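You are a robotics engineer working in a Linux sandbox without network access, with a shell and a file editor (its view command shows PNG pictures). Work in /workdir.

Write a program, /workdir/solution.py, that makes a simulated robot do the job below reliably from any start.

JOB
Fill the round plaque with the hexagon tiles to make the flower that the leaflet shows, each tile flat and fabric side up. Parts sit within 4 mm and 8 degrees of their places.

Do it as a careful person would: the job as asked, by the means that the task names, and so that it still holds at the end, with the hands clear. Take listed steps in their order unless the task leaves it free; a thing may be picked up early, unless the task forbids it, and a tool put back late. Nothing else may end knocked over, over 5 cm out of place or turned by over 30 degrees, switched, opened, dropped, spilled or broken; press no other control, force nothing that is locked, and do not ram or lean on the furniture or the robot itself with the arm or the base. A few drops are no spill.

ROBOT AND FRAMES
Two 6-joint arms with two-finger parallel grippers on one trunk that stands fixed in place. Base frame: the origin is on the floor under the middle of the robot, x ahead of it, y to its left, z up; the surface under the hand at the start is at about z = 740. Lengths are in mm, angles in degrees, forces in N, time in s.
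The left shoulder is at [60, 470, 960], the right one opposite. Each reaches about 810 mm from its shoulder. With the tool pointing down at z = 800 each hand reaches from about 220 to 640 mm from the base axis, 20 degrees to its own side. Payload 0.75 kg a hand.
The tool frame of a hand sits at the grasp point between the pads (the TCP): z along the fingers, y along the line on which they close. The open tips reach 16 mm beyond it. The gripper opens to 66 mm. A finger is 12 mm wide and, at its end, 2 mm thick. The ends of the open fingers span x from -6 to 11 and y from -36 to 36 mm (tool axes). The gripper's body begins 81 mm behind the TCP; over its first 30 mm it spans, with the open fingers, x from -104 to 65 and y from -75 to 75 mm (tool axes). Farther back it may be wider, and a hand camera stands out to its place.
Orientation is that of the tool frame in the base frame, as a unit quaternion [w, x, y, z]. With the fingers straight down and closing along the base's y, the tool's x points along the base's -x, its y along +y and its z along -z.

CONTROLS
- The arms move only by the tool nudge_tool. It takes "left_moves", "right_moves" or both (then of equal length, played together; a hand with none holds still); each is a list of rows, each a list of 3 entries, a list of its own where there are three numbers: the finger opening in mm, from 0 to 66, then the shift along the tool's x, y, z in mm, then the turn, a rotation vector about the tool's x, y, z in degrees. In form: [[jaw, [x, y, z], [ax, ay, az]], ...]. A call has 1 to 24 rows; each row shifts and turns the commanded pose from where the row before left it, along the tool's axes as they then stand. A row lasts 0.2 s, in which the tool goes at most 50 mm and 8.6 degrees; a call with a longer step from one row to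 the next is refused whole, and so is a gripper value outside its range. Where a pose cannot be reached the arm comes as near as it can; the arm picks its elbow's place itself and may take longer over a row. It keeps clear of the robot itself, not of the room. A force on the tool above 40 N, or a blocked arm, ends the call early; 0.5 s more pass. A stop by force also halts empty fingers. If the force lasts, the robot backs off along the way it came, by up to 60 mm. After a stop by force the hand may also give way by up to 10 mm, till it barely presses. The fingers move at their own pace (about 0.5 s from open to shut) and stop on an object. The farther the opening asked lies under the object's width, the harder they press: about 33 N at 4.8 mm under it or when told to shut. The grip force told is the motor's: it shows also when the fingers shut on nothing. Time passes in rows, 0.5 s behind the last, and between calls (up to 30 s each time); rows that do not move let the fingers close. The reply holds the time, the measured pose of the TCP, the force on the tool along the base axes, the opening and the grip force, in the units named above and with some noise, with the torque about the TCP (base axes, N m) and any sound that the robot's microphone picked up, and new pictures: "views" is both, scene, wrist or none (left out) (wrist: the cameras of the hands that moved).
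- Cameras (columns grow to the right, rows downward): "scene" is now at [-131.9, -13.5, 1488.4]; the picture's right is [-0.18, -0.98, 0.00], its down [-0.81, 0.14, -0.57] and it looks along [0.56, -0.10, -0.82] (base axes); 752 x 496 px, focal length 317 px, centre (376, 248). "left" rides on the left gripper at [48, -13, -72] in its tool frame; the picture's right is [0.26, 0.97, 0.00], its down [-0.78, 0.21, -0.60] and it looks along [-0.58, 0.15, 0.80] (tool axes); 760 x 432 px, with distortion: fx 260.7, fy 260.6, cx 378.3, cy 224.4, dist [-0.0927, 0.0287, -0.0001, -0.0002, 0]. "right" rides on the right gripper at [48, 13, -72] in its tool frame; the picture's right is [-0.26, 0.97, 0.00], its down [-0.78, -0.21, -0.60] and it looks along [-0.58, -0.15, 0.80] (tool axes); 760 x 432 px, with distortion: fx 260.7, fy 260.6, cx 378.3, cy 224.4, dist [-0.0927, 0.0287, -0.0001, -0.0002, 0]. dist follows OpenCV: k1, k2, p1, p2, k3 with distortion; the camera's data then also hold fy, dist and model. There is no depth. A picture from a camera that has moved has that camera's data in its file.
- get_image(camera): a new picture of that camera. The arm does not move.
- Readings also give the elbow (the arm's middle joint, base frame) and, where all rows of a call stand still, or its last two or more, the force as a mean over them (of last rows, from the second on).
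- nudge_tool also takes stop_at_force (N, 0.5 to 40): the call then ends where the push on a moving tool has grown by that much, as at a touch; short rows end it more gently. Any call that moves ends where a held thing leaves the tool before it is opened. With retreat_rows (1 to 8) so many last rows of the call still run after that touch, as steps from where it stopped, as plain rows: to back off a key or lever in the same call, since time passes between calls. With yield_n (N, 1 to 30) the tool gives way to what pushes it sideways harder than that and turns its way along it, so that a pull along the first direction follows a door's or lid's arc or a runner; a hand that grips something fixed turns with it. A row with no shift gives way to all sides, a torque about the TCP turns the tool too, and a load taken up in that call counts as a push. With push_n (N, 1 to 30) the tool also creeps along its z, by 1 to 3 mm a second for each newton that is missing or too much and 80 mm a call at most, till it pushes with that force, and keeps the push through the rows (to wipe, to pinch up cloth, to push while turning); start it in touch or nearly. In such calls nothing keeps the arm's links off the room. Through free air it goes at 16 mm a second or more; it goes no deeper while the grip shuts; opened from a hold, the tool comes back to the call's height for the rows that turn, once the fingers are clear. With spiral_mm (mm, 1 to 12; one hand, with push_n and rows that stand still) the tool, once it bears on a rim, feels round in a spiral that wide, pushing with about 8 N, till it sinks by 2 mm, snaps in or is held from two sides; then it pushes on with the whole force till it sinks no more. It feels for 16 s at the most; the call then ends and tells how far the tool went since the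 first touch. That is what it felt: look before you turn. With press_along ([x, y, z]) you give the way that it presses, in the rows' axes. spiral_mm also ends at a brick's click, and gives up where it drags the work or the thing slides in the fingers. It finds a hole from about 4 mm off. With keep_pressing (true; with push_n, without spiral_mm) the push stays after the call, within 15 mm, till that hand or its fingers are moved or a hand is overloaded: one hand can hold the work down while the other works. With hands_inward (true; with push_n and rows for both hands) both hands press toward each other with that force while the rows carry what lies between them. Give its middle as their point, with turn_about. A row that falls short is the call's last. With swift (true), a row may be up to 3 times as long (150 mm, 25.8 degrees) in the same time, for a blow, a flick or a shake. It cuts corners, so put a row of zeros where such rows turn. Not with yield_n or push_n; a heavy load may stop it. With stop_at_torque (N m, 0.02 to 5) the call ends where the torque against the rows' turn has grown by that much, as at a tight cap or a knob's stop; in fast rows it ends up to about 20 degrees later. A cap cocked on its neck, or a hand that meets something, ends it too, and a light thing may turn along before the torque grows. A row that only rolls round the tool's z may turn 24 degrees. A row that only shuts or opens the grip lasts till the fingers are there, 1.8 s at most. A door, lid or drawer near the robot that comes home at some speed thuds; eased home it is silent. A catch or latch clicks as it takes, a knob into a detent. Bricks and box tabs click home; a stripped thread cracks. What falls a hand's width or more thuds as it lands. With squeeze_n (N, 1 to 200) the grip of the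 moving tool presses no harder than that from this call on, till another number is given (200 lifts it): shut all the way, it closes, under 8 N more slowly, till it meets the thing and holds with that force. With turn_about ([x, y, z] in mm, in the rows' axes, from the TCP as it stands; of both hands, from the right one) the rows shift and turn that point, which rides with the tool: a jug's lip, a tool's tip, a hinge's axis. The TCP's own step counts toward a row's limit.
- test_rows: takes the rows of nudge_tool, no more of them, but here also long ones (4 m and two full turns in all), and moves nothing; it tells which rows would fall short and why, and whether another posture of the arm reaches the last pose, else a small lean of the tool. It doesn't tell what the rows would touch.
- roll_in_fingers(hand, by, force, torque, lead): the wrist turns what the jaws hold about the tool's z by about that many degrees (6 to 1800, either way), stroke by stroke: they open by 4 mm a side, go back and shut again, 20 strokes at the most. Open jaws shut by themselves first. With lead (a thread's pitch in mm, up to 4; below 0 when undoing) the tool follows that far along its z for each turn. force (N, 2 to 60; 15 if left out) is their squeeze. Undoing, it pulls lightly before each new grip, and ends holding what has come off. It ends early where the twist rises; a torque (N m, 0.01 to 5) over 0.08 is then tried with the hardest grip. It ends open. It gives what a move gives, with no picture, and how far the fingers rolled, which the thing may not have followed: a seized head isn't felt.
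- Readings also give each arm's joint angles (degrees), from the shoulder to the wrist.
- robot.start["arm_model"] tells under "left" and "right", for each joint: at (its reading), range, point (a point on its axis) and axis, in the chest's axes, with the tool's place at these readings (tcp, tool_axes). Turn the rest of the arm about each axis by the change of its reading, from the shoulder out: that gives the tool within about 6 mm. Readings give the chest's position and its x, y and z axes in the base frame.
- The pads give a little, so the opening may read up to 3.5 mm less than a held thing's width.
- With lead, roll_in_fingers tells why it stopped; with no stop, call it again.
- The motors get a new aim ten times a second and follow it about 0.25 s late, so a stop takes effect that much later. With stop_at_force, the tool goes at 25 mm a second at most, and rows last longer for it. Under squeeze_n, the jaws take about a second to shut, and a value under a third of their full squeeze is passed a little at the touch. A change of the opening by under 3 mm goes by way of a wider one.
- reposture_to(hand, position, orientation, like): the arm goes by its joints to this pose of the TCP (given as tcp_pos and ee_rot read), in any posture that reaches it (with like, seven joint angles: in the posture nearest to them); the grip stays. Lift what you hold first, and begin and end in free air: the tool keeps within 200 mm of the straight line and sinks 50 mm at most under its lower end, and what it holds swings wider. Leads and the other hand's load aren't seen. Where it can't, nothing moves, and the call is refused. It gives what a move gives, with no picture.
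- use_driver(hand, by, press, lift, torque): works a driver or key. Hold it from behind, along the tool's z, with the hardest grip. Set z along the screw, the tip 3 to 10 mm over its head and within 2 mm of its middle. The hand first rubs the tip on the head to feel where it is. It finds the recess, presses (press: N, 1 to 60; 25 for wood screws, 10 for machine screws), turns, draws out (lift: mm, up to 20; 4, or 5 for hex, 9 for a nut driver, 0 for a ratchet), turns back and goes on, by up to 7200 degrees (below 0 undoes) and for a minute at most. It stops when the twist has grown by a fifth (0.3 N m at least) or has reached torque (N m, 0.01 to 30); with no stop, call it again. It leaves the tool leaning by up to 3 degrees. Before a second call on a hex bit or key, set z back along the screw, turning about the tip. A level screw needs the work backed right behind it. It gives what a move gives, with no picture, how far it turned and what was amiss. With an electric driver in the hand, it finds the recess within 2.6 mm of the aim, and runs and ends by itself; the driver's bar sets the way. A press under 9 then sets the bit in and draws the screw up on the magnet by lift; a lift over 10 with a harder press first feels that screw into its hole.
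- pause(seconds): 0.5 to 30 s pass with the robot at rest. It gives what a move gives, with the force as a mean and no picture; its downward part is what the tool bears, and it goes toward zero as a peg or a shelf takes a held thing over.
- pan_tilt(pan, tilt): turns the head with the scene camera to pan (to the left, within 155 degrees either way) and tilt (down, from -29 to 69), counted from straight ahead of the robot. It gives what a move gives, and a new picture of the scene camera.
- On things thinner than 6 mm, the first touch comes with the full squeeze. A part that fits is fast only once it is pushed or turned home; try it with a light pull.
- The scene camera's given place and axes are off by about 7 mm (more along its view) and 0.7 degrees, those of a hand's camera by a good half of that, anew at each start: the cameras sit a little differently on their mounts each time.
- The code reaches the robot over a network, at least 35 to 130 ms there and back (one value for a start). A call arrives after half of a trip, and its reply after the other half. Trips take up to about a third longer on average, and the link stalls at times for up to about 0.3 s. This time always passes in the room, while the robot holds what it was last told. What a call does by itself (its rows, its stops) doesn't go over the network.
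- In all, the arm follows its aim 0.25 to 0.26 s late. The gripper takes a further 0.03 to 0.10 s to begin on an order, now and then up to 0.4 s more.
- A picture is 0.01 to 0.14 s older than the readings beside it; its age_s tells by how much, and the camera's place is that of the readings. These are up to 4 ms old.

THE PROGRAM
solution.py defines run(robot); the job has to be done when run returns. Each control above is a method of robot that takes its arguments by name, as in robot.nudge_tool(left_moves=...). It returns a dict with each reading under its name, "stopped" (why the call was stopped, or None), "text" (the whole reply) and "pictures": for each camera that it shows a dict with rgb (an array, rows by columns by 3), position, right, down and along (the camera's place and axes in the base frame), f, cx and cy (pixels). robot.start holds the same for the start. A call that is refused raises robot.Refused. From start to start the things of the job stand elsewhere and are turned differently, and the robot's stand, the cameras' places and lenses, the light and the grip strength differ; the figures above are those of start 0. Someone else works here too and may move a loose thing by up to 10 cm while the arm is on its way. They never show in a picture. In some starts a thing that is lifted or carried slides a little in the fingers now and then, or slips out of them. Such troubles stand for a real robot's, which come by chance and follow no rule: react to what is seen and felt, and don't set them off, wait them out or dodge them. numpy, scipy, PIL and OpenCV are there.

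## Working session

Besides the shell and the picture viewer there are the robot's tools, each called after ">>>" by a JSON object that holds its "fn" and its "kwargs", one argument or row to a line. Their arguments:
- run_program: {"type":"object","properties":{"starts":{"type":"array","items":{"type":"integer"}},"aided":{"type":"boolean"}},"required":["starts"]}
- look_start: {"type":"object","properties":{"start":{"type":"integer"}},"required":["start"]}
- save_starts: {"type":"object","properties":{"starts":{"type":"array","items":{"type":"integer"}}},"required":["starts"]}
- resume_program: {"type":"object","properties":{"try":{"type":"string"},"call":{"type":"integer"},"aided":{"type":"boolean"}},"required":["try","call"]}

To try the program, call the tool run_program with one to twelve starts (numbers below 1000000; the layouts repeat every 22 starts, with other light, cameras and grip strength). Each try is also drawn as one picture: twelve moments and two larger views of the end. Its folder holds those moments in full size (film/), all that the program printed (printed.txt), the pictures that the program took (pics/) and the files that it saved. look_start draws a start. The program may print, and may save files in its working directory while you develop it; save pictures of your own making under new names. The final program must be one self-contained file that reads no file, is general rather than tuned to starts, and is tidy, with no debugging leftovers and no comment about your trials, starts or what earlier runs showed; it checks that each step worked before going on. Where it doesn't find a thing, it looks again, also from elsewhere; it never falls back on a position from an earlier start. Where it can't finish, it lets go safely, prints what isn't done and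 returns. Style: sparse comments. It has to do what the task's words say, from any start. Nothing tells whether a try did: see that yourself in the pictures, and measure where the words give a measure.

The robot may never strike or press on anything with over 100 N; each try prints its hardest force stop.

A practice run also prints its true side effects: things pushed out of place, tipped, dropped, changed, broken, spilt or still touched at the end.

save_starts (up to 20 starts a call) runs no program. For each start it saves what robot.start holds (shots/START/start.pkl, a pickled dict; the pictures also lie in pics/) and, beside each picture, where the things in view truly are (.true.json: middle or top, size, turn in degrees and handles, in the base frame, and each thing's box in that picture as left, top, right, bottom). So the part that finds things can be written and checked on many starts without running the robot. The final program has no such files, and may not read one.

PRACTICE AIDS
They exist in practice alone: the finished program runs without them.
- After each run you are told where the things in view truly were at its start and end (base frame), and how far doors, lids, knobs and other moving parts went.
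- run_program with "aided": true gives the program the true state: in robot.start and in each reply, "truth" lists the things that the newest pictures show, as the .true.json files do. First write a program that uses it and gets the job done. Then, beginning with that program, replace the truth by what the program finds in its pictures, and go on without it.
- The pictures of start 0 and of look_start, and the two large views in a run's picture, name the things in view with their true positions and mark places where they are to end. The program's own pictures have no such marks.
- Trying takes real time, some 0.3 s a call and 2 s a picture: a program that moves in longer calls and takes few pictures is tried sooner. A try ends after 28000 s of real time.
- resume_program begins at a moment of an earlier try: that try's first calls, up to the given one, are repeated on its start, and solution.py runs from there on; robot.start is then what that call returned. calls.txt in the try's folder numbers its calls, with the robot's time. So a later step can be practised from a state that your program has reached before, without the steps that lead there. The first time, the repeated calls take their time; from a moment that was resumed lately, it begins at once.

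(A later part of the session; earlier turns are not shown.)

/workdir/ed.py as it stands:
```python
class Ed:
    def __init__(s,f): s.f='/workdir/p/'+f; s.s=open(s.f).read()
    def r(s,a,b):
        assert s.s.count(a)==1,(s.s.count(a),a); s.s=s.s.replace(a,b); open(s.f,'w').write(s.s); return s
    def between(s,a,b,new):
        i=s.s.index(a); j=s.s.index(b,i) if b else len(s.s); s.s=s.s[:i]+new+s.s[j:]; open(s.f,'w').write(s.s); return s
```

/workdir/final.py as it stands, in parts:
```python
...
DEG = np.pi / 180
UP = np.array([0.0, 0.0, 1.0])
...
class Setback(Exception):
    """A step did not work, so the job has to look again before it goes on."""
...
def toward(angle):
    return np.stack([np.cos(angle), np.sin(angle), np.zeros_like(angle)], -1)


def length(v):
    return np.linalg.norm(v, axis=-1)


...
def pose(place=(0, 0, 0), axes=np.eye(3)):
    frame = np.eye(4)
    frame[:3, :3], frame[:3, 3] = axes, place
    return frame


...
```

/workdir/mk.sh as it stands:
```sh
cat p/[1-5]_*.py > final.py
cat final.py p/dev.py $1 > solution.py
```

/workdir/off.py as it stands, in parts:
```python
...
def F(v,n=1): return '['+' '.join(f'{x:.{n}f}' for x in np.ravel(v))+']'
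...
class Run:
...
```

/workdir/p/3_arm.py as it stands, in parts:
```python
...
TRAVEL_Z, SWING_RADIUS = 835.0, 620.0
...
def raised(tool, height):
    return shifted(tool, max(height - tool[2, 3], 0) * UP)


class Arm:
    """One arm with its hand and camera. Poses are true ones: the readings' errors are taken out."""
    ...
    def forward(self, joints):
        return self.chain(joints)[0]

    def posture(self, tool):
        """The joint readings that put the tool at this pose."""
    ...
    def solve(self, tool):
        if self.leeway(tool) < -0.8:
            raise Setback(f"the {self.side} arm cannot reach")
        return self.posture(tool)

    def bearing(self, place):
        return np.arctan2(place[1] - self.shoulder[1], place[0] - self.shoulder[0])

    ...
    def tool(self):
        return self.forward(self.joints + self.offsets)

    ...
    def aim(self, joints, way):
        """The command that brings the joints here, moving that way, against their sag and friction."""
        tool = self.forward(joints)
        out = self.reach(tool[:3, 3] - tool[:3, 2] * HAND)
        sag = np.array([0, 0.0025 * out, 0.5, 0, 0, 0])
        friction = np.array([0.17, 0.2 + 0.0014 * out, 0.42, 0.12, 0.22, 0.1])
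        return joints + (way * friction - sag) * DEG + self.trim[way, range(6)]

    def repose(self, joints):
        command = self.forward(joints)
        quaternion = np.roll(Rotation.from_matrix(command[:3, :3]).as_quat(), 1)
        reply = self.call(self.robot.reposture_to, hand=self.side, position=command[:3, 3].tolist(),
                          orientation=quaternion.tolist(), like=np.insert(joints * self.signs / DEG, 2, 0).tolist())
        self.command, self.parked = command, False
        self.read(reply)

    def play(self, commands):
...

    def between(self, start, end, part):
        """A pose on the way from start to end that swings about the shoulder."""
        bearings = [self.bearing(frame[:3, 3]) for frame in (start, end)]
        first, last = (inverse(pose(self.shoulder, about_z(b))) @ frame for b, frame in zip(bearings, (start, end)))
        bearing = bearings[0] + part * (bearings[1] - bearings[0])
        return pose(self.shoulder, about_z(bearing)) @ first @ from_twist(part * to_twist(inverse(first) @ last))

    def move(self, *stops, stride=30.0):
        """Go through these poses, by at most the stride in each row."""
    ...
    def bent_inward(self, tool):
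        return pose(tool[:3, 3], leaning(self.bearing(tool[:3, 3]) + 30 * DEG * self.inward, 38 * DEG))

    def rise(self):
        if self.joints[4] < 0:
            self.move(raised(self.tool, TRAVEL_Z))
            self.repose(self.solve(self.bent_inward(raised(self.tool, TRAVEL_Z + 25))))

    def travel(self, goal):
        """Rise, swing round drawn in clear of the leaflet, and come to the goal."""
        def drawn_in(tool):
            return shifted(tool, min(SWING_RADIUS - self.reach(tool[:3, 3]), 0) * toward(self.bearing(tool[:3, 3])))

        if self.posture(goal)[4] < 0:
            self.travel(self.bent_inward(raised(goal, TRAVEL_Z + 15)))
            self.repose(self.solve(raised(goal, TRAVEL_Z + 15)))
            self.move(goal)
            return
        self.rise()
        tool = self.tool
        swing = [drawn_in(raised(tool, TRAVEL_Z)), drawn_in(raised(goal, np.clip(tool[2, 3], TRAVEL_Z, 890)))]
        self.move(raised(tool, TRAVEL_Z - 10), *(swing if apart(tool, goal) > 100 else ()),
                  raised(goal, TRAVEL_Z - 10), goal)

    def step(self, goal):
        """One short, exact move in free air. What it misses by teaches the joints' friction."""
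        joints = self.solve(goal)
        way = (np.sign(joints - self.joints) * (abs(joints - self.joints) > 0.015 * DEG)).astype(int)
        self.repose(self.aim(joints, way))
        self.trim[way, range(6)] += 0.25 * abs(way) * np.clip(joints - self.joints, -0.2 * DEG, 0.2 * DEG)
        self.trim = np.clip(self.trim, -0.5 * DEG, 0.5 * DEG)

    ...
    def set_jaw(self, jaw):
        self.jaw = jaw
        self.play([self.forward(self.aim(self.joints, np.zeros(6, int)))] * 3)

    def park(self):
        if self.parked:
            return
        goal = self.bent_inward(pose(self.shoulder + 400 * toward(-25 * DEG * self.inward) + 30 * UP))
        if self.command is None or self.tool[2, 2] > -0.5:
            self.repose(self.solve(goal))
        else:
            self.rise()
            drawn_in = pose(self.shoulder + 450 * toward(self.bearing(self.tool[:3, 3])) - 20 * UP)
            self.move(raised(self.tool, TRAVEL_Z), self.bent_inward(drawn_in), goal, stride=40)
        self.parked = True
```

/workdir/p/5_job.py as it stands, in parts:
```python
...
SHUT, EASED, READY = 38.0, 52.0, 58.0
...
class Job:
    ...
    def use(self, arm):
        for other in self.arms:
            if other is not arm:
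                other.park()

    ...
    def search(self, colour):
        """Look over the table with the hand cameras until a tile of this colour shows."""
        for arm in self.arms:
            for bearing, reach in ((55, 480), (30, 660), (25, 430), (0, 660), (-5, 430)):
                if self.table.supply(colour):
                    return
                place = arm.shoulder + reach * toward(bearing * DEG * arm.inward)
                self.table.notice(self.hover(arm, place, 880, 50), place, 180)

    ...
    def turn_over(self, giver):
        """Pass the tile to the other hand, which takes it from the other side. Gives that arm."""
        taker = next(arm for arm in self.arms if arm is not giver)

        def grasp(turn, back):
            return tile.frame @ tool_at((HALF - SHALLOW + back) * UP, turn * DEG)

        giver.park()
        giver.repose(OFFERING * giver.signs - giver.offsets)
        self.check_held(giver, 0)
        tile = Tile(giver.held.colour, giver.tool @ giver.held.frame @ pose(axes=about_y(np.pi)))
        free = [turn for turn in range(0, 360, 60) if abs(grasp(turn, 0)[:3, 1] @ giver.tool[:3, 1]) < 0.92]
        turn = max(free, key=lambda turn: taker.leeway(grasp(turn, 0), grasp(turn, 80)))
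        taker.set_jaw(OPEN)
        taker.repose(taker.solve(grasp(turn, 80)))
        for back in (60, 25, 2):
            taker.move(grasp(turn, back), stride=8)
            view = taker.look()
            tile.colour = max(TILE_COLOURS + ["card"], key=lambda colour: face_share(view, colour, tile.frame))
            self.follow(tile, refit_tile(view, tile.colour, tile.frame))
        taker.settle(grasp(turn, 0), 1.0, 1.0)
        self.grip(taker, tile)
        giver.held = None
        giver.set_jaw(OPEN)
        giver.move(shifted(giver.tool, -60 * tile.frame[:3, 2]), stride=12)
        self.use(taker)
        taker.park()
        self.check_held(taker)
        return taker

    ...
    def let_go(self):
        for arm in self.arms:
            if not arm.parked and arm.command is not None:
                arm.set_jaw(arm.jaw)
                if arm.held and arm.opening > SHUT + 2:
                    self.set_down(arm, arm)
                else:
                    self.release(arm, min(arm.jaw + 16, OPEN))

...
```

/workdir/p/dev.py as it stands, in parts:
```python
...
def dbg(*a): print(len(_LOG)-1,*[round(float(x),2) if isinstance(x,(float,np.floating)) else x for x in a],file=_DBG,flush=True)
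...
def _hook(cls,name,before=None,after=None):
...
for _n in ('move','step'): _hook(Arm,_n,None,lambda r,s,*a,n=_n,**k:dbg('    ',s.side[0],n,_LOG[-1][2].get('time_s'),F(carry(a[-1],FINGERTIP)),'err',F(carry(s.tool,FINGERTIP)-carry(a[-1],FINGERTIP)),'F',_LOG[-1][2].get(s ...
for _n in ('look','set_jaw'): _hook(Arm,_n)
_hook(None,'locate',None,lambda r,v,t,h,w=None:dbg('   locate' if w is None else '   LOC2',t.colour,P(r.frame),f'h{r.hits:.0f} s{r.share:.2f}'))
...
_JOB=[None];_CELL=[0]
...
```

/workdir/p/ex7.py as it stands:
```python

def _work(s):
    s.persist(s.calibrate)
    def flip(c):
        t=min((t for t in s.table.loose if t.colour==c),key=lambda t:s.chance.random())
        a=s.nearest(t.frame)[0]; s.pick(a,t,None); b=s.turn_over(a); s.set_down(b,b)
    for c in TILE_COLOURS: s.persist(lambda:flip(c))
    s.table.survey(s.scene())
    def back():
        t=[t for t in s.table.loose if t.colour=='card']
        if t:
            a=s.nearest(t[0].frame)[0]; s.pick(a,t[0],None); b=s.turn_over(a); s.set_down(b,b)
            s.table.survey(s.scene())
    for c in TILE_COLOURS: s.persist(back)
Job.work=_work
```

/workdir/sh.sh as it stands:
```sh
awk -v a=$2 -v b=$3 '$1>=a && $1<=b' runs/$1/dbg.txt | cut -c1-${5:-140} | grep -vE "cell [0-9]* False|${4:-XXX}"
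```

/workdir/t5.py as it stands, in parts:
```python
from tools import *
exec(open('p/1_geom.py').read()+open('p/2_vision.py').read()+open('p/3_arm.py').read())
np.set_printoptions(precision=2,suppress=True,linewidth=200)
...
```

>>> {"fn": "run_program", "kwargs": {
  "starts": [9,13]
}}

```text
start 9: the program crashed; ended at 326 s after 170 calls; force stops 0; side effects: flower green on the floor; flower green on the floor; flower green is still touched; picture: runs/017_start9/film.png
truly, at the start (base frame, mm): hexagon tile middle [706.0, 192.0, 760.0], turned -15.0 degrees; hexagon tile middle [752.0, -426.0, 756.0], turned -37.0 degrees; hexagon tile middle [583.0, 171.0, 760.0], turned 58.0 degrees; hexagon tile middle [453.0, -452.0, 760.0], turned 73.0 degrees; hexagon tile middle [450.0, -375.0, 760.0], turned -74.0 degrees; hexagon tile middle [525.0, -421.0, 760.0], turned 163.0 degrees; hexagon tile middle [731.0, 279.0, 760.0], turned 6.0 degrees; hexagon tile middle [360.0, 181.0, 749.0], turned -159.0 degrees; hexagon tile middle [468.0, 349.0, 755.0], turned -92.0 degrees; hexagon tile middle [451.0, -292.0, 760.0], turned -86.0 degrees; hexagon tile middle [359.0, -163.0, 749.0], turned 68.0 degrees; hexagon tile middle [392.0, 93.0, 755.0], turned -71.0 degrees; hexagon tile middle [633.0, 306.0, 760.0], turned 3.0 degrees; hexagon tile middle [390.0, 266.0, 755.0], turned -85.0 degrees; hexagon tile middle [512.0, 90.0, 760.0], turned -102.0 degrees; hexagon tile middle [661.0, -458.0, 760.0], turned -164.0 degrees
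truly, at the end (base frame, mm): hexagon tile middle [389.0, -657.0, 749.0], turned -77.0 degrees; hexagon tile middle [453.0, -452.0, 760.0], turned 73.0 degrees; hexagon tile middle [467.0, -363.0, 858.0], turned -74.0 degrees; hexagon tile middle [433.0, -632.0, 756.0], turned 143.0 degrees; hexagon tile middle [731.0, 279.0, 760.0], turned 6.0 degrees; hexagon tile middle [360.0, 181.0, 749.0], turned -159.0 degrees; hexagon tile middle [468.0, 349.0, 755.0], turned -92.0 degrees; hexagon tile middle [451.0, -292.0, 760.0], turned -86.0 degrees; hexagon tile middle [359.0, -163.0, 749.0], turned 68.0 degrees; hexagon tile middle [392.0, 93.0, 755.0], turned -71.0 degrees; hexagon tile middle [633.0, 306.0, 760.0], turned 3.0 degrees; hexagon tile middle [390.0, 266.0, 755.0], turned -85.0 degrees; hexagon tile middle [512.0, 90.0, 760.0], turned -102.0 degrees; hexagon tile middle [661.0, -458.0, 760.0], turned -164.0 degrees; hexagon tile middle [353.0, -357.0, 749.0], turned -42.0 degrees; hexagon tile middle [575.0, 274.0, 760.0], turned 177.0 degrees
ceback (most recent call last):
  File "solution.py", line 1466, in run
    job.work()
    ~~~~~~~~^^
  File "solution.py", line 1549, in _work
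    for c in TILE_COLOURS: s.persist(lambda:flip(c))
                           ~~~~~~~~~^^^^^^^^^^^^^^^^
  File "solution.py", line 1450, in persist
    raise Setback("too many setbacks in a row")
<run_path>.Setback: too many setbacks in a row

During handling of the above exception, another exception occurred:

Traceback (most recent call last):
  File "solution.py", line 581, in call
    return control(**arguments)
  File "solution.py", line 1488, in f
    try: r=getattr(s.r,n)(**k)
           ~~~~~~~~~~~~~~^^^^^
Refused: it found no way there; nothing moved

The above exception was the direct cause of the following exception:

Traceback (most recent call last):
  File "solution.py", line 1541, in run
    try: _run(_Log(robot))
         ~~~~^^^^^^^^^^^^^
  File "solution.py", line 1469, in run
    job.let_go()
    ~~~~~~~~~~^^
  File "solution.py", line 1499, in new
    try: r=old(*a,**k)
           ~~~^^^^^^^^
  File "solution.py", line 1435, in let_go
    self.set_down(arm, arm)
    ~~~~~~~~~~~~~^^^^^^^^^^
  File "solution.py", line 1499, in new
    try: r=old(*a,**k)
           ~~~^^^^^^^^
  File "solution.py", line 1205, in set_down
    arm.travel(shifted(tool, 60 * UP))
    ~~~~~~~~~~^^^^^^^^^^^^^^^^^^^^^^^^
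  File "solution.py", line 667, in travel
    self.rise()
    ~~~~~~~~~^^
  File "solution.py", line 655, in rise
    self.repose(self.solve(self.bent_inward(raised(self.tool, TRAVEL_Z + 25))))
    ~~~~~~~~~~~^^^^^^^^^^^^^^^^^^^^^^^^^^^^^^^^^^^^^^^^^^^^^^^^^^^^^^^^^^^^^^^^
  File "solution.py", line 610, in repose
    reply = self.call(self.robot.reposture_to, hand=self.side, position=command[:3, 3].tolist(),
  File "solution.py", line 584, in call
    raise Setback(f"a move was refused ({refusal})") from refusal
<run_path>.Setback: a move was refused (it found no way there; nothing moved)

start 13: the program crashed; ended at 275 s after 143 calls; force stops 0; side effects: flower green on the floor; flower green on the floor; flower green is still touched; picture: runs/017_start13/film.png
truly, at the start (base frame, mm): hexagon tile middle [742.0, 286.0, 759.0], turned -128.0 degrees; hexagon tile middle [463.0, -469.0, 760.0], turned -155.0 degrees; hexagon tile middle [369.0, 15.0, 749.0], turned 157.0 degrees; hexagon tile middle [543.0, -372.0, 760.0], turned 42.0 degrees; hexagon tile middle [454.0, -296.0, 760.0], turned -138.0 degrees; hexagon tile middle [364.0, -291.0, 749.0], turned 174.0 degrees; hexagon tile middle [667.0, 396.0, 755.0], turned 164.0 degrees; hexagon tile middle [468.0, 291.0, 760.0], turned 115.0 degrees; hexagon tile middle [359.0, 262.0, 749.0], turned 136.0 degrees; hexagon tile middle [647.0, -307.0, 760.0], turned 139.0 degrees; hexagon tile middle [661.0, -499.0, 755.0], turned 158.0 degrees; hexagon tile middle [653.0, 119.0, 760.0], turned -173.0 degrees; hexagon tile middle [582.0, 359.0, 760.0], turned -55.0 degrees; hexagon tile middle [455.0, 184.0, 760.0], turned 6.0 degrees; hexagon tile middle [361.0, 166.0, 749.0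], turned -142.0 degrees; hexagon tile middle [530.0, -232.0, 760.0], turned -166.0 degrees
truly, at the end (base frame, mm): hexagon tile middle [486.0, -460.0, 870.0], turned -156.0 degrees; hexagon tile middle [543.0, -372.0, 760.0], turned 42.0 degrees; hexagon tile middle [394.0, -674.0, 749.0], turned 110.0 degrees; hexagon tile middle [426.0, -668.0, 760.0], turned 174.0 degrees; hexagon tile middle [667.0, 396.0, 755.0], turned 164.0 degrees; hexagon tile middle [468.0, 291.0, 760.0], turned 115.0 degrees; hexagon tile middle [359.0, 262.0, 749.0], turned 136.0 degrees; hexagon tile middle [647.0, -307.0, 760.0], turned 139.0 degrees; hexagon tile middle [661.0, -499.0, 755.0], turned 158.0 degrees; hexagon tile middle [653.0, 119.0, 760.0], turned -173.0 degrees; hexagon tile middle [582.0, 359.0, 760.0], turned -55.0 degrees; hexagon tile middle [455.0, 184.0, 760.0], turned 6.0 degrees; hexagon tile middle [361.0, 166.0, 749.0], turned -142.0 degrees; hexagon tile middle [530.0, -232.0, 760.0], turned -166.0 degrees; hexagon tile middle [374.0, -73.0, 749.0], turned -9.0 degrees; hexagon tile middle [581.0, 135.0, 760.0], turned 124.0 degrees
ceback (most recent call last):
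  File "solution.py", line 1466, in run
    job.work()
    ~~~~~~~~^^
  File "solution.py", line 1549, in _work
    for c in TILE_COLOURS: s.persist(lambda:flip(c))
                           ~~~~~~~~~^^^^^^^^^^^^^^^^
  File "solution.py", line 1450, in persist
    raise Setback("too many setbacks in a row")
<run_path>.Setback: too many setbacks in a row

During handling of the above exception, another exception occurred:

Traceback (most recent call last):
  File "solution.py", line 581, in call
    return control(**arguments)
  File "solution.py", line 1488, in f
    try: r=getattr(s.r,n)(**k)
           ~~~~~~~~~~~~~~^^^^^
Refused: it found no way there; nothing moved

The above exception was the direct cause of the following exception:

Traceback (most recent call last):
  File "solution.py", line 1541, in run
    try: _run(_Log(robot))
         ~~~~^^^^^^^^^^^^^
  File "solution.py", line 1469, in run
    job.let_go()
    ~~~~~~~~~~^^
  File "solution.py", line 1499, in new
    try: r=old(*a,**k)
           ~~~^^^^^^^^
  File "solution.py", line 1435, in let_go
    self.set_down(arm, arm)
    ~~~~~~~~~~~~~^^^^^^^^^^
  File "solution.py", line 1499, in new
    try: r=old(*a,**k)
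           ~~~^^^^^^^^
  File "solution.py", line 1205, in set_down
    arm.travel(shifted(tool, 60 * UP))
    ~~~~~~~~~~^^^^^^^^^^^^^^^^^^^^^^^^
  File "solution.py", line 667, in travel
    self.rise()
    ~~~~~~~~~^^
  File "solution.py", line 655, in rise
    self.repose(self.solve(self.bent_inward(raised(self.tool, TRAVEL_Z + 25))))
    ~~~~~~~~~~~^^^^^^^^^^^^^^^^^^^^^^^^^^^^^^^^^^^^^^^^^^^^^^^^^^^^^^^^^^^^^^^^
  File "solution.py", line 610, in repose
    reply = self.call(self.robot.reposture_to, hand=self.side, position=command[:3, 3].tolist(),
  File "solution.py", line 584, in call
    raise Setback(f"a move was refused ({refusal})") from refusal
<run_path>.Setback: a move was refused (it found no way there; nothing moved)
```

```bash
cd /workdir; sh sh.sh 017_start9 23 75 "cell|locate|plaque|SURVEY" 150; grep -E "SETBACK" runs/017_start*/dbg.txt | cut -c1-130; python - <<'E'
from off import *
r=Run('017_start9')
for i,l in enumerate(r.L):
    if isinstance(l[2],str): print(i,F(l[1]['like']),'from',[x for x in r.L[:i] if not isinstance(x[2],str)][-1][2][l[1]['hand']+'_joint angles'])
E
```

```text
23 CAL [534.9 -107.7 775.0] y-0.2 t0.0 [-1.6 0.2 -0.0 2.3 -0.4 0.3] [0.4 -0.2 0.6 -4.0 2.2 -1.0] [-11.1 -2.7 0.0]
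23 PICK right green [738.0 -435.0 762.0] y0.0 t0.0 None
24      r move 50.9 [673.1 -438.4 825.0] err [0.8 0.9 -0.3] F [1.0, 0.2, 2.0] 66.0
26      r move 53.6 [741.9 -435.3 784.3] err [-3.3 0.5 -6.1] F [-6.2, 0.7, 1.4] 66.0
27    LOC2 green [743.0 -435.7 753.8] y-5.4 t16.6 h45 s0.83
27   follow [743.0 -435.7 753.8] y-5.4 t16.6 h45 s0.83
28      r move 56.5 [742.8 -435.1 751.3] err [0.5 0.9 1.8] F [-6.8, 1.3, 3.0] 66.0
29   follow [743.2 -435.8 754.2] y-5.3 t16.8 h46 s0.89
30      r step 58.2 [743.0 -435.3 749.7] err [-0.6 0.4 -0.7] F [-10.7, 0.7, 2.4] 66.0
32      r move 61.3 [742.7 -434.7 811.6] err [0.1 -0.6 2.5] F [8.0, -2.3, -3.3] 49.5
33   held [0.2 0.1 5.6 4.3 14.2 29.7] h36 s0.86 49.5
33 TURN right
34      r move 65.7 [431.9 -638.2 977.1] err [0.5 0.4 0.4] F [4.5, -2.7, -0.7] 49.5
35 REFUSED reposture_to it found no way there; nothing moved
35 SETBACK turn_over a move was refused (it found no way there; nothing moved) 36 0.86
35 LET_GO
35 LET_GO done [0, 1, 2, 3, 4, 5, 6, 7, 8, 9, 10, 11, 12, 13, 14, 15, 16, 17, 18] [0.0 0.0 0.0]
36 INSPECT
38      l move 73.5 [479.1 -39.8 850.0] err [-2.3 -1.4 -1.6] F [-6.0, 6.8, 0.1] 66.0
40      l move 79.3 [431.9 638.2 977.1] err [-2.3 -0.2 1.8] F [4.6, 3.2, -0.6] 66.0
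41      r move 83.9 [511.1 -125.1 850.0] err [2.8 -3.6 2.5] F [-0.7, -0.2, 1.0] 66.1
42 INSPECT done [0, 1, 2, 3, 4, 5, 6, 7, 8, 9, 10, 11, 12, 13, 14, 15, 16, 17, 18] [0.0 0.0 0.0]
42 PICK right green [516.0 -429.0 762.0] y0.0 t0.0 None
43      r move 88.3 [451.3 -434.8 825.0] err [3.2 -3.7 8.2] F [0.0, 0.7, 0.7] 66.1
45      r move 91.4 [513.4 -429.9 789.7] err [-1.1 -4.9 5.6] F [-3.9, -0.7, 1.0] 66.1
46    LOC2 green [515.0 -428.8 758.0] y12.9 t0.1 h44 s0.86
46   follow [515.0 -428.8 758.0] y12.9 t0.1 h44 s0.86
47      r move 94.5 [515.0 -428.7 755.5] err [4.0 -5.9 7.5] F [-0.1, 0.2, 2.1] 57.8
48   follow [514.9 -428.8 758.2] y13.3 t0.3 h42 s0.89
49      r step 96.2 [514.9 -428.8 753.7] err [0.8 -0.7 0.9] F [-4.9, -0.5, 1.2] 57.8
50      r step 97.0 [514.9 -428.8 753.7] err [0.2 0.5 0.1] F [-0.1, 0.1, 1.3] 57.8
52      r move 100.4 [515.1 -428.8 809.5] err [-1.2 -0.4 0.8] F [1.1, 0.4, -3.0] 42.8
53   held [-1.8 0.1 4.6 -0.0 -19.0 -0.0] h25 s0.77 42.8
53 TURN right
54      r move 104.5 [431.9 -638.2 977.1] err [-0.3 -0.2 0.8] F [4.6, -2.8, -0.8] 42.8
55 REFUSED reposture_to it found no way there; nothing moved
55 SETBACK turn_over a move was refused (it found no way there; nothing moved) 25 0.77
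55 LET_GO
55 LET_GO done [0, 1, 2, 3, 4, 5, 6, 7, 8, 9, 10, 11, 12, 13, 14, 15, 16, 17, 18] [0.0 0.0 0.0]
56 INSPECT
58      l move 112.2 [479.2 -39.8 850.0] err [-3.5 0.2 -1.4] F [-6.8, 6.5, -0.4] 66.0
60      l move 118.0 [431.9 638.2 977.1] err [-0.9 0.0 -1.1] F [4.2, 3.1, 0.2] 66.0
61      r move 122.7 [511.2 -125.4 850.0] err [2.7 -1.5 7.9] F [-0.1, 0.0, 1.6] 65.6
62 INSPECT done [0, 1, 2, 3, 4, 5, 6, 7, 8, 9, 10, 11, 12, 13, 14, 15, 16, 17, 18] [0.0 0.0 0.0]
62 PICK left green [705.0 180.0 762.0] y0.0 t0.0 None
63      r move 127.7 [431.9 -638.2 977.1] err [-1.3 -1.9 8.7] F [3.8, -3.8, -0.5] 65.6
64      l move 132.3 [662.0 199.4 825.0] err [-1.6 -0.7 -1.9] F [-8.9, 2.3, 2.9] 66.0
66      l move 134.7 [703.3 183.0 788.3] err [-3.7 -0.0 -5.9] F [-8.8, 2.9, 2.2] 66.0
67    LOC2 green [702.4 181.9 758.5] y15.1 t0.0 h41 s0.83
67   follow [702.4 181.9 758.5] y15.1 t0.0 h41 s0.83
68      l move 137.8 [702.4 181.9 761.5] err [0.6 -1.1 2.2] F [-4.6, 2.0, 1.7] 58.2
69   follow [702.4 182.1 758.4] y15.0 t0.3 h40 s0.83
70      l step 139.5 [702.4 182.1 759.4] err [-1.0 -0.1 -1.3] F [-9.7, 3.0, 1.5] 58.2
71      l step 140.4 [702.4 182.1 759.4] err [-0.7 0.1 -1.2] F [-9.0, 3.0, 2.0] 58.2
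72      l step 141.2 [702.4 182.1 759.4] err [-0.7 0.1 -1.2] F [-8.8, 3.7, 2.3] 58.2
73      l step 142.0 [702.4 182.1 759.4] err [-0.6 0.2 -1.2] F [-8.5, 1.9, 1.6] 58.2
74      l step 142.8 [702.4 182.1 759.4] err [-0.4 0.2 -1.2] F [-9.7, 1.4, 1.5] 58.2
75      l step 143.7 [702.4 182.1 759.4] err [-0.7 -0.0 -1.7] F [-7.9, 2.2, 1.6] 58.2
runs/017_start13/dbg.txt:34 SETBACK turn_over a move was refused (it found no way there; nothing moved) 28 0.87
runs/017_start13/dbg.txt:54 SETBACK turn_over a move was refused (it found no way there; nothing moved) 31 0.90
runs/017_start13/dbg.txt:74 SETBACK turn_over a move was refused (it found no way there; nothing moved) 33 0.80
runs/017_start13/dbg.txt:94 SETBACK turn_over a move was refused (it found no way there; nothing moved) 26 0.82
runs/017_start13/dbg.txt:103 SETBACK pick the green tile is not where it was 10 0.45
runs/017_start13/dbg.txt:133 SETBACK turn_over a move was refused (it found no way there; nothing moved) 24 0.70
runs/017_start13/dbg.txt:135 SETBACK set_down a move was refused (it found no way there; nothing moved) 24 0.70
runs/017_start13/dbg.txt:137 SETBACK set_down a move was refused (it found no way there; nothing moved) 24 0.70
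runs/017_start13/dbg.txt:139 SETBACK set_down a move was refused (it found no way there; nothing moved) 24 0.70
runs/017_start13/dbg.txt:141 SETBACK set_down a move was refused (it found no way there; nothing moved) 24 0.70
runs/017_start13/dbg.txt:143 SETBACK set_down a move was refused (it found no way there; nothing moved) 24 0.70
runs/017_start9/dbg.txt:35 SETBACK turn_over a move was refused (it found no way there; nothing moved) 36 0.86
runs/017_start9/dbg.txt:55 SETBACK turn_over a move was refused (it found no way there; nothing moved) 25 0.77
runs/017_start9/dbg.txt:80 SETBACK turn_over a move was refused (it found no way there; nothing moved) 32 0.94
runs/017_start9/dbg.txt:100 SETBACK turn_over a move was refused (it found no way there; nothing moved) 30 0.94
runs/017_start9/dbg.txt:124 SETBACK turn_over a move was refused (it found no way there; nothing moved) 29 0.80
runs/017_start9/dbg.txt:133 SETBACK pick the green tile is not where it was 14 0.37
runs/017_start9/dbg.txt:162 SETBACK turn_over a move was refused (it found no way there; nothing moved) 31 0.91
runs/017_start9/dbg.txt:164 SETBACK set_down a move was refused (it found no way there; nothing moved) 31 0.91
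runs/017_start9/dbg.txt:166 SETBACK set_down a move was refused (it found no way there; nothing moved) 31 0.91
runs/017_start9/dbg.txt:168 SETBACK set_down a move was refused (it found no way there; nothing moved) 31 0.91
runs/017_start9/dbg.txt:170 SETBACK set_down a move was refused (it found no way there; nothing moved) 31 0.91
35 [38.6 45.2 0.0 98.4 160.0 66.8 157.0] from [-37.1, -6.5, 0.0, 118.9, 40.7, 41.0, 117.3]
55 [38.6 45.2 0.0 98.4 160.0 66.8 157.0] from [-37.2, -6.7, 0.0, 119.1, 40.5, 40.8, 117.1]
80 [37.4 44.8 0.0 99.0 158.3 69.4 156.3] from [-38.2, -7.0, 0.0, 119.6, 38.6, 43.6, 117.0]
100 [37.4 44.8 0.0 99.0 158.3 69.4 156.3] from [-38.7, -6.7, 0.0, 119.2, 38.5, 44.2, 116.7]
124 [38.6 45.2 0.0 98.4 160.0 66.8 157.0] from [-37.5, -6.5, 0.0, 119.4, 40.5, 40.8, 117.4]
162 [0.9 7.1 0.0 133.4 75.0 23.8 76.1] from [30.4, 17.7, 0.0, 121.8, 130.6, -46.9, 117.0]
164 [1.2 7.8 0.0 132.5 74.4 23.8 76.9] from [30.4, 16.9, 0.0, 121.3, 130.8, -47.0, 116.5]
166 [1.7 8.4 0.0 131.5 73.9 23.8 77.7] from [30.5, 16.1, 0.0, 120.8, 130.7, -47.0, 117.1]
168 [2.1 9.0 0.0 130.5 73.3 23.8 78.5] from [30.5, 15.1, 0.0, 120.3, 130.8, -47.0, 116.4]
170 [2.5 8.8 0.0 129.3 70.6 24.3 81.6] from [30.5, 14.4, 0.0, 119.8, 130.6, -47.0, 116.9]
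```

```bash
cd /workdir && python - <<'E'
from ed import Ed
e=Ed('3_arm.py')
e.r('''    def between(self, start, end, part):''','''    def sweep(self, joints):
        """Turn all joints evenly to these angles, which may take the wrist through its straight posture."""
        start, change = self.joints, joints - self.joints
        count = int(abs(change).max() / (3 * DEG)) + 1
        way = np.sign(change).astype(int)
        self.parked = False
        self.play([self.forward(self.aim(start + change * min(k / count, 1), way)) for k in range(1, count + 2)])

    def between(self, start, end, part):''')
e.r("self.repose(self.solve(self.bent_inward(","self.sweep(self.solve(self.bent_inward(")
e.r("self.repose(self.solve(raised(goal","self.sweep(self.solve(raised(goal")
e.r('''        if self.command is None or self.tool[2, 2] > -0.5:
            self.repose(self.solve(goal))
''','''        if self.command is None:
            self.repose(self.solve(goal))
        elif self.tool[2, 2] > -0.55:
            self.sweep(self.solve(goal))
''')
e.r('''        self.command, self.parked = command, False
''','''        self.command = command
''')
e=Ed('5_job.py')
e.r("giver.repose(","giver.sweep(").r("taker.repose(","taker.sweep(")
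e.r("if not arm.parked and arm.command is not None:","if arm.held or not arm.parked and arm.command is not None:")
Ed('dev.py').r("for _n in ('look','set_jaw')","_hook(Arm,'sweep',None,lambda r,s,q:dbg('    ',s.side[0],'sweep',F(q*s.signs/DEG,0),'err',F((s.joints-q)*s.signs/DEG)))\nfor _n in ('look','set_jaw')")
E
cat >> p/ex7.py <<'E'
def _persist(s,step):
    try: return step()
    except Setback as e: print(e); raise SystemError
Job.persist=_persist
_run2=run
def run(robot):
    try: _run2(robot)
    except SystemError: pass
E
sh mk.sh p/ex7.py; python -c "import final"
```

```text
(no output)
```

>>> {"fn": "run_program", "kwargs": {
  "starts": [9]
}}

```text
start 9: the program ran to its end; ended at 66 s after 30 calls; force stops 0; side effects: none; picture: runs/018_start9/film.png
truly, at the start (base frame, mm): hexagon tile middle [706.0, 192.0, 760.0], turned -15.0 degrees; hexagon tile middle [752.0, -426.0, 756.0], turned -37.0 degrees; hexagon tile middle [583.0, 171.0, 760.0], turned 58.0 degrees; hexagon tile middle [453.0, -452.0, 760.0], turned 73.0 degrees; hexagon tile middle [450.0, -375.0, 760.0], turned -74.0 degrees; hexagon tile middle [525.0, -421.0, 760.0], turned 163.0 degrees; hexagon tile middle [731.0, 279.0, 760.0], turned 6.0 degrees; hexagon tile middle [360.0, 181.0, 749.0], turned -159.0 degrees; hexagon tile middle [468.0, 349.0, 755.0], turned -92.0 degrees; hexagon tile middle [451.0, -292.0, 760.0], turned -86.0 degrees; hexagon tile middle [359.0, -163.0, 749.0], turned 68.0 degrees; hexagon tile middle [392.0, 93.0, 755.0], turned -71.0 degrees; hexagon tile middle [633.0, 306.0, 760.0], turned 3.0 degrees; hexagon tile middle [390.0, 266.0, 755.0], turned -85.0 degrees; hexagon tile middle [512.0, 90.0, 760.0],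 turned -102.0 degrees; hexagon tile middle [661.0, -458.0, 760.0], turned -164.0 degrees
truly, at the end (base frame, mm): hexagon tile middle [706.0, 192.0, 760.0], turned -15.0 degrees; hexagon tile middle [755.0, -348.0, 755.0], turned 47.0 degrees; hexagon tile middle [583.0, 171.0, 760.0], turned 58.0 degrees; hexagon tile middle [453.0, -452.0, 760.0], turned 73.0 degrees; hexagon tile middle [450.0, -375.0, 760.0], turned -74.0 degrees; hexagon tile middle [525.0, -421.0, 760.0], turned 163.0 degrees; hexagon tile middle [731.0, 279.0, 760.0], turned 6.0 degrees; hexagon tile middle [360.0, 181.0, 749.0], turned -159.0 degrees; hexagon tile middle [468.0, 349.0, 755.0], turned -92.0 degrees; hexagon tile middle [451.0, -292.0, 760.0], turned -86.0 degrees; hexagon tile middle [359.0, -163.0, 749.0], turned 68.0 degrees; hexagon tile middle [392.0, 93.0, 755.0], turned -71.0 degrees; hexagon tile middle [633.0, 306.0, 760.0], turned 3.0 degrees; hexagon tile middle [390.0, 266.0, 755.0], turned -85.0 degrees; hexagon tile middle [512.0, 90.0, 760.0], turned -102.0 degrees; hexagon tile middle [661.0, -458.0, 760.0], turned -164.0 degrees
the green tile is not where it was
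```

```bash
cd /workdir && sh sh.sh 018_start9 32 70 "cell|locate|plaque|SURVEY" 150; grep -E "TURN|SETBACK|SURVEY|SETDOWN" runs/018_start9/dbg.txt | cut -c1-300
```

```text
23 SURVEY 19 g[516 -429] g[441 -459] g[441 -381] g[738 -435] g[585 162] g[705 180] y[612 -381] p[654 -465] b[462 336] r[387 258] r[510 81] b[438 -297] p[336 -357] b[384 87] b[348 171] b[729 267] b[345 -168] r[636 297] p[579 267]
30 SETBACK follow the green tile is not where it was 2 0.04
```

```bash
cd /workdir && python - <<'E'
from ed import Ed
Ed('ex7.py').between('def _persist','_run2=run','''_p=Job.persist
def _persist(s,step):
    def st():
        try: return step()
        except Setback as e:
            if 'not where' in str(e) and not any(a.held for a in s.arms) and s.setbacks<2: raise
            print(e); raise SystemError
    return _p(s,st)
Job.persist=_persist
''')
E
sh mk.sh p/ex7.py
```

```text
(no output)
```

>>> {"fn": "run_program", "kwargs": {
  "starts": [9]
}}

```text
start 9: the program ran to its end; ended at 950 s after 444 calls; force stops 0; side effects: none; picture: runs/019_start9/film.png
truly, at the start (base frame, mm): hexagon tile middle [706.0, 192.0, 760.0], turned -15.0 degrees; hexagon tile middle [752.0, -426.0, 756.0], turned -37.0 degrees; hexagon tile middle [583.0, 171.0, 760.0], turned 58.0 degrees; hexagon tile middle [453.0, -452.0, 760.0], turned 73.0 degrees; hexagon tile middle [450.0, -375.0, 760.0], turned -74.0 degrees; hexagon tile middle [525.0, -421.0, 760.0], turned 163.0 degrees; hexagon tile middle [731.0, 279.0, 760.0], turned 6.0 degrees; hexagon tile middle [360.0, 181.0, 749.0], turned -159.0 degrees; hexagon tile middle [468.0, 349.0, 755.0], turned -92.0 degrees; hexagon tile middle [451.0, -292.0, 760.0], turned -86.0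 degrees; hexagon tile middle [359.0, -163.0, 749.0], turned 68.0 degrees; hexagon tile middle [392.0, 93.0, 755.0], turned -71.0 degrees; hexagon tile middle [633.0, 306.0, 760.0], turned 3.0 degrees; hexagon tile middle [390.0, 266.0, 755.0], turned -85.0 degrees; hexagon tile middle [512.0, 90.0, 760.0], turned -102.0 degrees; hexagon tile middle [661.0, -458.0, 760.0], turned -164.0 degrees
truly, at the end (base frame, mm): hexagon tile middle [603.0, 392.0, 749.0], turned -119.0 degrees; hexagon tile middle [752.0, -426.0, 756.0], turned -37.0 degrees; hexagon tile middle [583.0, 171.0, 760.0], turned 58.0 degrees; hexagon tile middle [453.0, -452.0, 760.0], turned 73.0 degrees; hexagon tile middle [450.0, -375.0, 760.0], turned -74.0 degrees; hexagon tile middle [525.0, -421.0, 760.0], turned 163.0 degrees; hexagon tile middle [465.0, 172.0, 760.0], turned -162.0 degrees; hexagon tile middle [360.0, 181.0, 749.0], turned -159.0 degrees; hexagon tile middle [468.0, 349.0, 755.0], turned -92.0 degrees; hexagon tile middle [451.0, -292.0, 760.0], turned -86.0 degrees; hexagon tile middle [359.0, -163.0, 749.0], turned 68.0 degrees; hexagon tile middle [392.0, 93.0, 755.0], turned -71.0 degrees; hexagon tile middle [488.0, 258.0, 760.0], turned 88.0 degrees; hexagon tile middle [390.0, 266.0, 755.0], turned -85.0 degrees; hexagon tile middle [512.0, 90.0, 760.0], turned -102.0 degrees; hexagon tile middle [613.0, -388.0, 760.0], turned 73.0 degrees
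Not done: green, green, green, green, green, green, blue, blue, blue, blue, blue, blue, red, red, red, pink, pink, pink, yellow
```

```bash
cd /workdir && i=$(grep TURN runs/019_start9/dbg.txt | head -1 | cut -d' ' -f1); sh sh.sh 019_start9 $i $((i+42)) "cell|locate|plaque|SURVEY" 130; grep -E "TURN|SETBACK|SURVEY|SETDOWN" runs/019_start9/dbg.txt | tail -n +3| cut -c1-300
```

```text
36   held [-0.9 0.0 -0.6 0.3 5.2 -0.1] h30 s0.93 42.5
36 TURN left
37      l move 70.0 [431.9 638.2 977.1] err [0.4 -1.0 2.6] F [3.9, 2.2, -1.3] 42.5
39      l sweep [37 45 99 158 69 156] err [0.2 0.1 0.1 0.1 0.1 -0.4]
40   held [-1.3 -0.0 -3.7 0.4 5.9 0.3] h30 s0.92 42.5
43      r sweep [27 30 95 112 55 56] err [0.2 0.1 0.0 -0.3 -0.0 -0.3]
44      r move 89.2 [487.4 -36.2 975.3] err [1.2 -0.2 -1.1] F [-4.0, -2.2, 1.1] 66.0
45   follow [493.9 11.6 936.3] y21.2 t48.5 h37 s0.78
46      r move 91.9 [492.2 -7.8 953.5] err [1.2 -1.2 -1.3] F [-4.4, -3.4, 1.0] 66.0
47   follow [493.9 10.6 937.6] y21.5 t48.4 h37 s0.77
48      r move 94.2 [493.8 8.4 939.6] err [0.1 -0.3 -1.5] F [-4.7, -3.8, 1.5] 66.0
49   follow [494.1 9.7 938.3] y21.7 t48.2 h38 s0.80
50      r step 95.9 [494.0 9.0 939.0] err [-0.5 0.3 -1.3] F [-5.8, -3.4, 1.8] 66.0
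51      r step 96.8 [494.0 9.0 939.0] err [-0.1 0.0 -0.4] F [-0.8, -0.3, -3.4] 66.0
54      l move 101.6 [494.9 55.9 890.5] err [1.4 -0.0 -0.8] F [1.4, -0.9, 1.6] 66.0
56      l sweep [-38 -7 120 39 43 116] err [0.0 -0.2 0.1 0.2 -0.1 -0.2]
58      r sweep [-37 -7 119 41 41 117] err [-0.0 0.2 -0.2 0.1 -0.2 -0.1]
59   held [-0.8 0.2 -1.7 -0.8 0.3 -0.2] h21 s0.62 42.8
59 TURNED card
60      r move 124.0 [516.0 -336.0 811.1] err [-0.1 0.3 0.1] F [1.2, 0.0, 2.2] 42.8
61   held [-0.7 0.4 -1.5 -0.9 0.8 0.2] h26 s0.81 42.8
62      r move 126.5 [516.0 -336.0 767.1] err [0.0 0.2 1.7] F [-4.6, -0.9, 2.8] 42.8
63      r move 128.1 [516.0 -336.0 754.1] err [1.3 0.7 4.0] F [-8.2, -2.5, 9.3] 42.8
65      r move 130.8 [517.4 -335.8 792.1] err [1.2 0.8 1.3] F [1.6, 0.4, -3.5] 56.8
65 SETDOWN right [516.0 -336.0 762.0] y-8.8 t0.0
65 PICK left blue [729.0 267.0 762.0] y0.0 t0.0 None
66      r move 134.0 [431.9 -638.2 977.1] err [-1.7 1.2 1.4] F [4.8, -2.8, 0.0] 56.8
67      l move 138.2 [666.8 285.9 825.0] err [-2.0 -0.1 -0.9] F [-8.0, 1.7, 2.0] 66.0
69      l move 141.4 [729.9 269.7 785.5] err [-3.1 0.6 -5.1] F [-6.0, 1.8, 1.6] 66.0
70    LOC2 blue [729.1 268.6 758.8] y-23.9 t0.2 h44 s0.82
70   follow [729.1 268.6 758.8] y-23.9 t0.2 h44 s0.82
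71      l move 144.3 [729.1 268.6 756.3] err [1.1 1.0 2.3] F [-6.1, 1.5, 3.0] 57.5
72   follow [729.0 268.7 758.8] y-23.8 t0.5 h43 s0.90
73      l step 146.0 [729.0 268.7 754.3] err [0.3 0.1 1.7] F [-7.5, 1.3, 1.7] 57.5
74      l step 146.8 [729.0 268.7 754.3] err [-0.6 0.1 -0.0] F [-10.4, 2.4, 2.2] 57.5
76      l move 149.7 [728.1 267.9 811.5] err [0.3 0.4 -0.4] F [0.8, 0.3, -3.3] 42.9
77   held [0.6 0.0 4.7 0.6 -0.1 0.1] h30 s0.88 42.9
77 TURN left
78      l move 154.6 [431.9 638.2 977.1] err [0.8 0.4 0.5] F [4.1, 2.7, 0.8] 42.9
59 TURNED card
65 SETDOWN right [516.0 -336.0 762.0] y-8.8 t0.0
77 TURN left
104 TURNED card
110 SETDOWN right [588.0 -288.0 762.0] y-6.0 t0.0
121 TURN left
143 TURNED card
149 SETDOWN right [660.0 -588.0 762.0] y-20.9 t0.0
162 TURN right
187 TURNED card
193 SETDOWN left [528.0 384.0 762.0] y29.6 t0.0
204 TURN right
225 TURNED card
231 SETDOWN left [612.0 372.0 762.0] y15.2 t0.0
233 SURVEY 21 g[516 -429] g[444 -459] g[441 -381] g[585 162] g[738 -435] r[387 258] r[510 81] b[438 -297] p[336 -357] p[573 264] b[384 87] b[462 336] b[351 171] b[345 -165] c[612 366] c[522 -339] b[582 -285] r[639 -573] p[513 372] y[840 -66] g[780 -270]
245 TURN left
270 TURNED yellow
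276 SETDOWN right [588.0 -480.0 762.0] y-26.1 t0.0
278 SURVEY 20 g[444 -459] g[582 162] g[441 -381] g[738 -435] g[513 -426] y[591 -480] r[387 258] r[510 81] b[438 -297] p[336 -357] b[384 87] b[462 336] p[573 264] b[351 171] b[345 -165] c[522 -339] c[651 -585] b[582 -285] p[513 372] g[780 -270]
288 TURN right
310 TURNED green
316 SETDOWN left [600.0 384.0 762.0] y-29.0 t0.0
318 SURVEY 20 g[444 -459] g[585 162] g[441 -381] g[738 -435] g[513 -426] g[597 378] r[387 258] r[510 81] y[588 -480] b[438 -297] p[336 -357] b[384 87] p[573 264] b[462 336] b[351 171] b[345 -165] c[651 -585] c[525 381] b[582 -285] p[816 423]
330 TURN right
354 TURNED red
360 SETDOWN left [480.0 252.0 762.0] y-2.4 t0.0
362 SURVEY 20 g[444 -459] g[441 -381] g[585 162] g[738 -435] g[513 -426] r[387 258] g[594 375] r[510 81] y[588 -480] b[438 -297] r[489 249] p[336 -357] b[384 87] b[462 336] p[573 264] b[351 171] b[345 -165] c[525 381] c[597 -294] p[816 423]
374 TURN left
398 TURNED pink
404 SETDOWN right [600.0 -396.0 762.0] y-17.3 t0.0
406 SURVEY 19 g[444 -459] g[441 -381] g[585 162] g[738 -435] g[513 -426] g[594 375] y[591 -480] r[387 258] b[462 336] r[510 81] r[489 249] b[438 -297] p[336 -357] p[573 264] b[384 87] p[603 -396] b[351 171] b[345 -165] c[597 -294]
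415 TURN right
436 TURNED blue
442 SETDOWN left [456.0 168.0 762.0] y-12.2 t0.0
444 SURVEY 19 g[444 -459] g[585 162] g[441 -381] g[738 -435] g[513 -426] g[594 375] r[387 258] b[462 336] r[510 81] y[588 -480] b[438 -297] r[489 249] p[336 -357] b[459 162] p[573 264] b[384 87] p[603 -396] b[351 171] b[345 -165]
```

View /workdir/runs/019_start9/film.png

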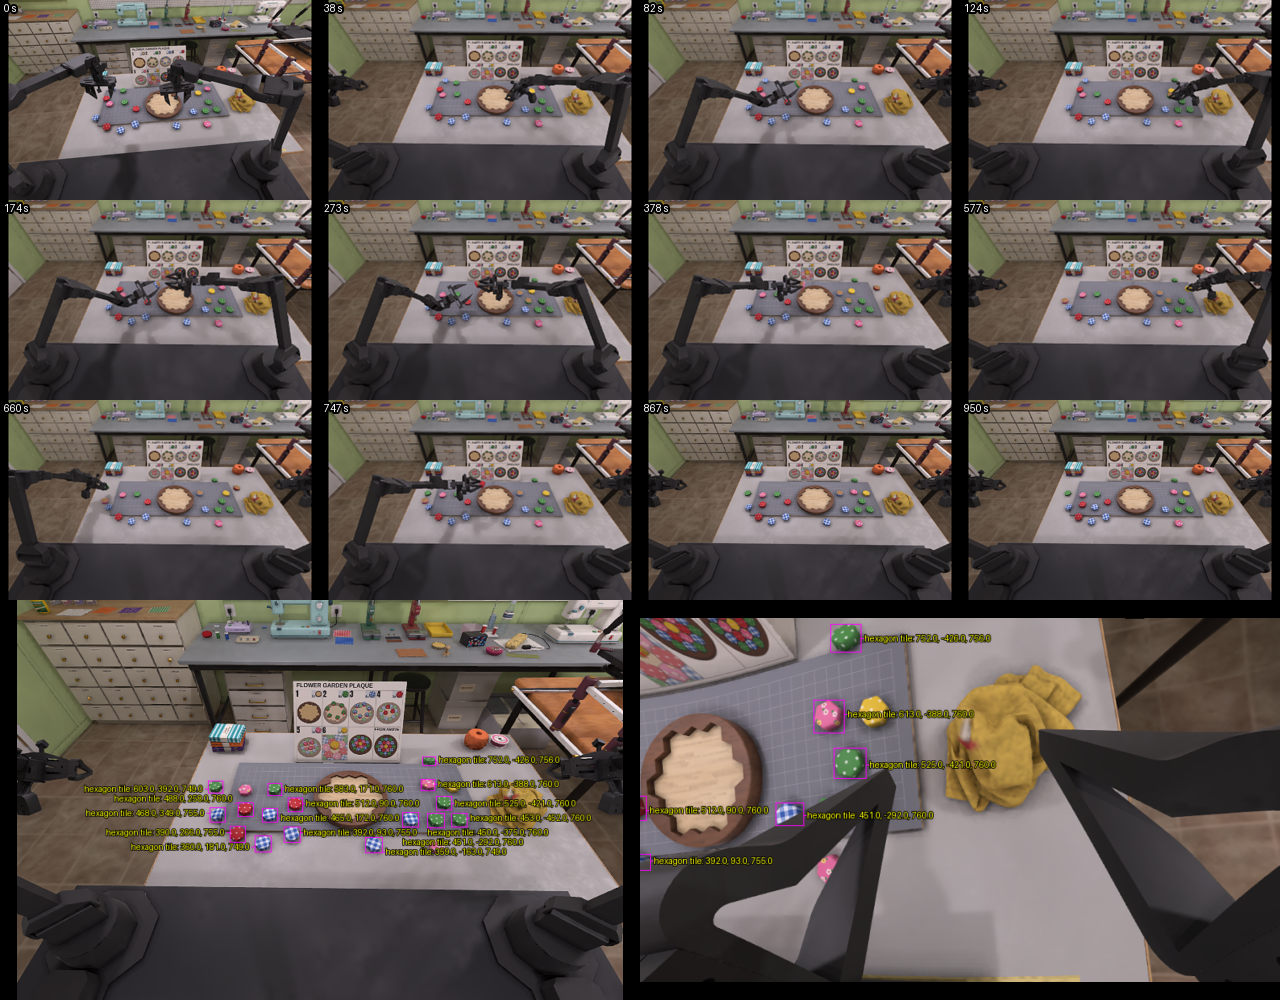

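```bash
cd /workdir && python - <<'E'
from ed import Ed
e=Ed('3_arm.py')
e.r('''    def rise(self):''','''    def standby(self, bearing):
        return self.bent_inward(pose(self.shoulder + 460 * toward(bearing) - 40 * UP))

    def bend_inward(self):''')
e.s=e.s.replace("self.rise()","self.bend_inward()")
e.r('''            drawn_in = pose(self.shoulder + 450 * toward(self.bearing(self.tool[:3, 3])) - 20 * UP)
            self.move(raised(self.tool, TRAVEL_Z), self.bent_inward(drawn_in), goal, stride=40)
''','''            self.move(raised(self.tool, TRAVEL_Z), self.standby(self.bearing(self.tool[:3, 3])), goal, stride=40)
''')
e.r('''        if self.joints[4] < 0:
            self.move(raised(self.tool, TRAVEL_Z))
''','''        """Bring the wrist back to its usual posture."""
        if self.offering:
            self.sweep(self.solve(self.standby(10 * DEG * self.inward)))
            self.offering = False
        elif self.joints[4] < 0:
            self.move(raised(self.tool, TRAVEL_Z))
''')
e.r('''        elif self.tool[2, 2] > -0.55:
            self.sweep(self.solve(goal))
''','')
e.r('''        self.parked = False
        self.held = None
''','''        self.parked = self.offering = False
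        self.held = None
''')
e=Ed('5_job.py')
e.r('''        giver.park()
''','''        for arm in self.arms:
            arm.travel(arm.standby(10 * DEG * arm.inward))
            arm.offering = True
''')
e.r('''        self.use(taker)
        taker.park()
''','''        self.use(taker)
        taker.bend_inward()
''')
E
cat > p/ex8.py <<'E'

_rng=np.random.default_rng()
_n=Arm.nudge
def _nudge(s,rows,**o):
    far=sum(length(np.array(r[1][:2])) for r in rows)
    if s.held and not s.offering and len(rows)>9 and far>150 and _JOB[0].setbacks==0 and _rng.random()<0.4:
        k=int(_rng.uniform(.25,.9)*len(rows))
        rows=[list(r) for r in rows[:k+4]]
        for r in rows[k:]: r[0]=47
        _n(s,rows); s.command=s.forward(s.joints); s.set_jaw(SHUT); dbg('DROP',s.held.colour,F(s.tool[:3,3],0))
        raise Setback('drop')
    return _n(s,rows,**o)
Arm.nudge=_nudge
import builtins as _b
def print(*a):
    if 'Looking again' not in a[0]: _b.print(*a)
E
sh mk.sh p/ex8.py; python -c "import final"
```

```text
(no output)
```

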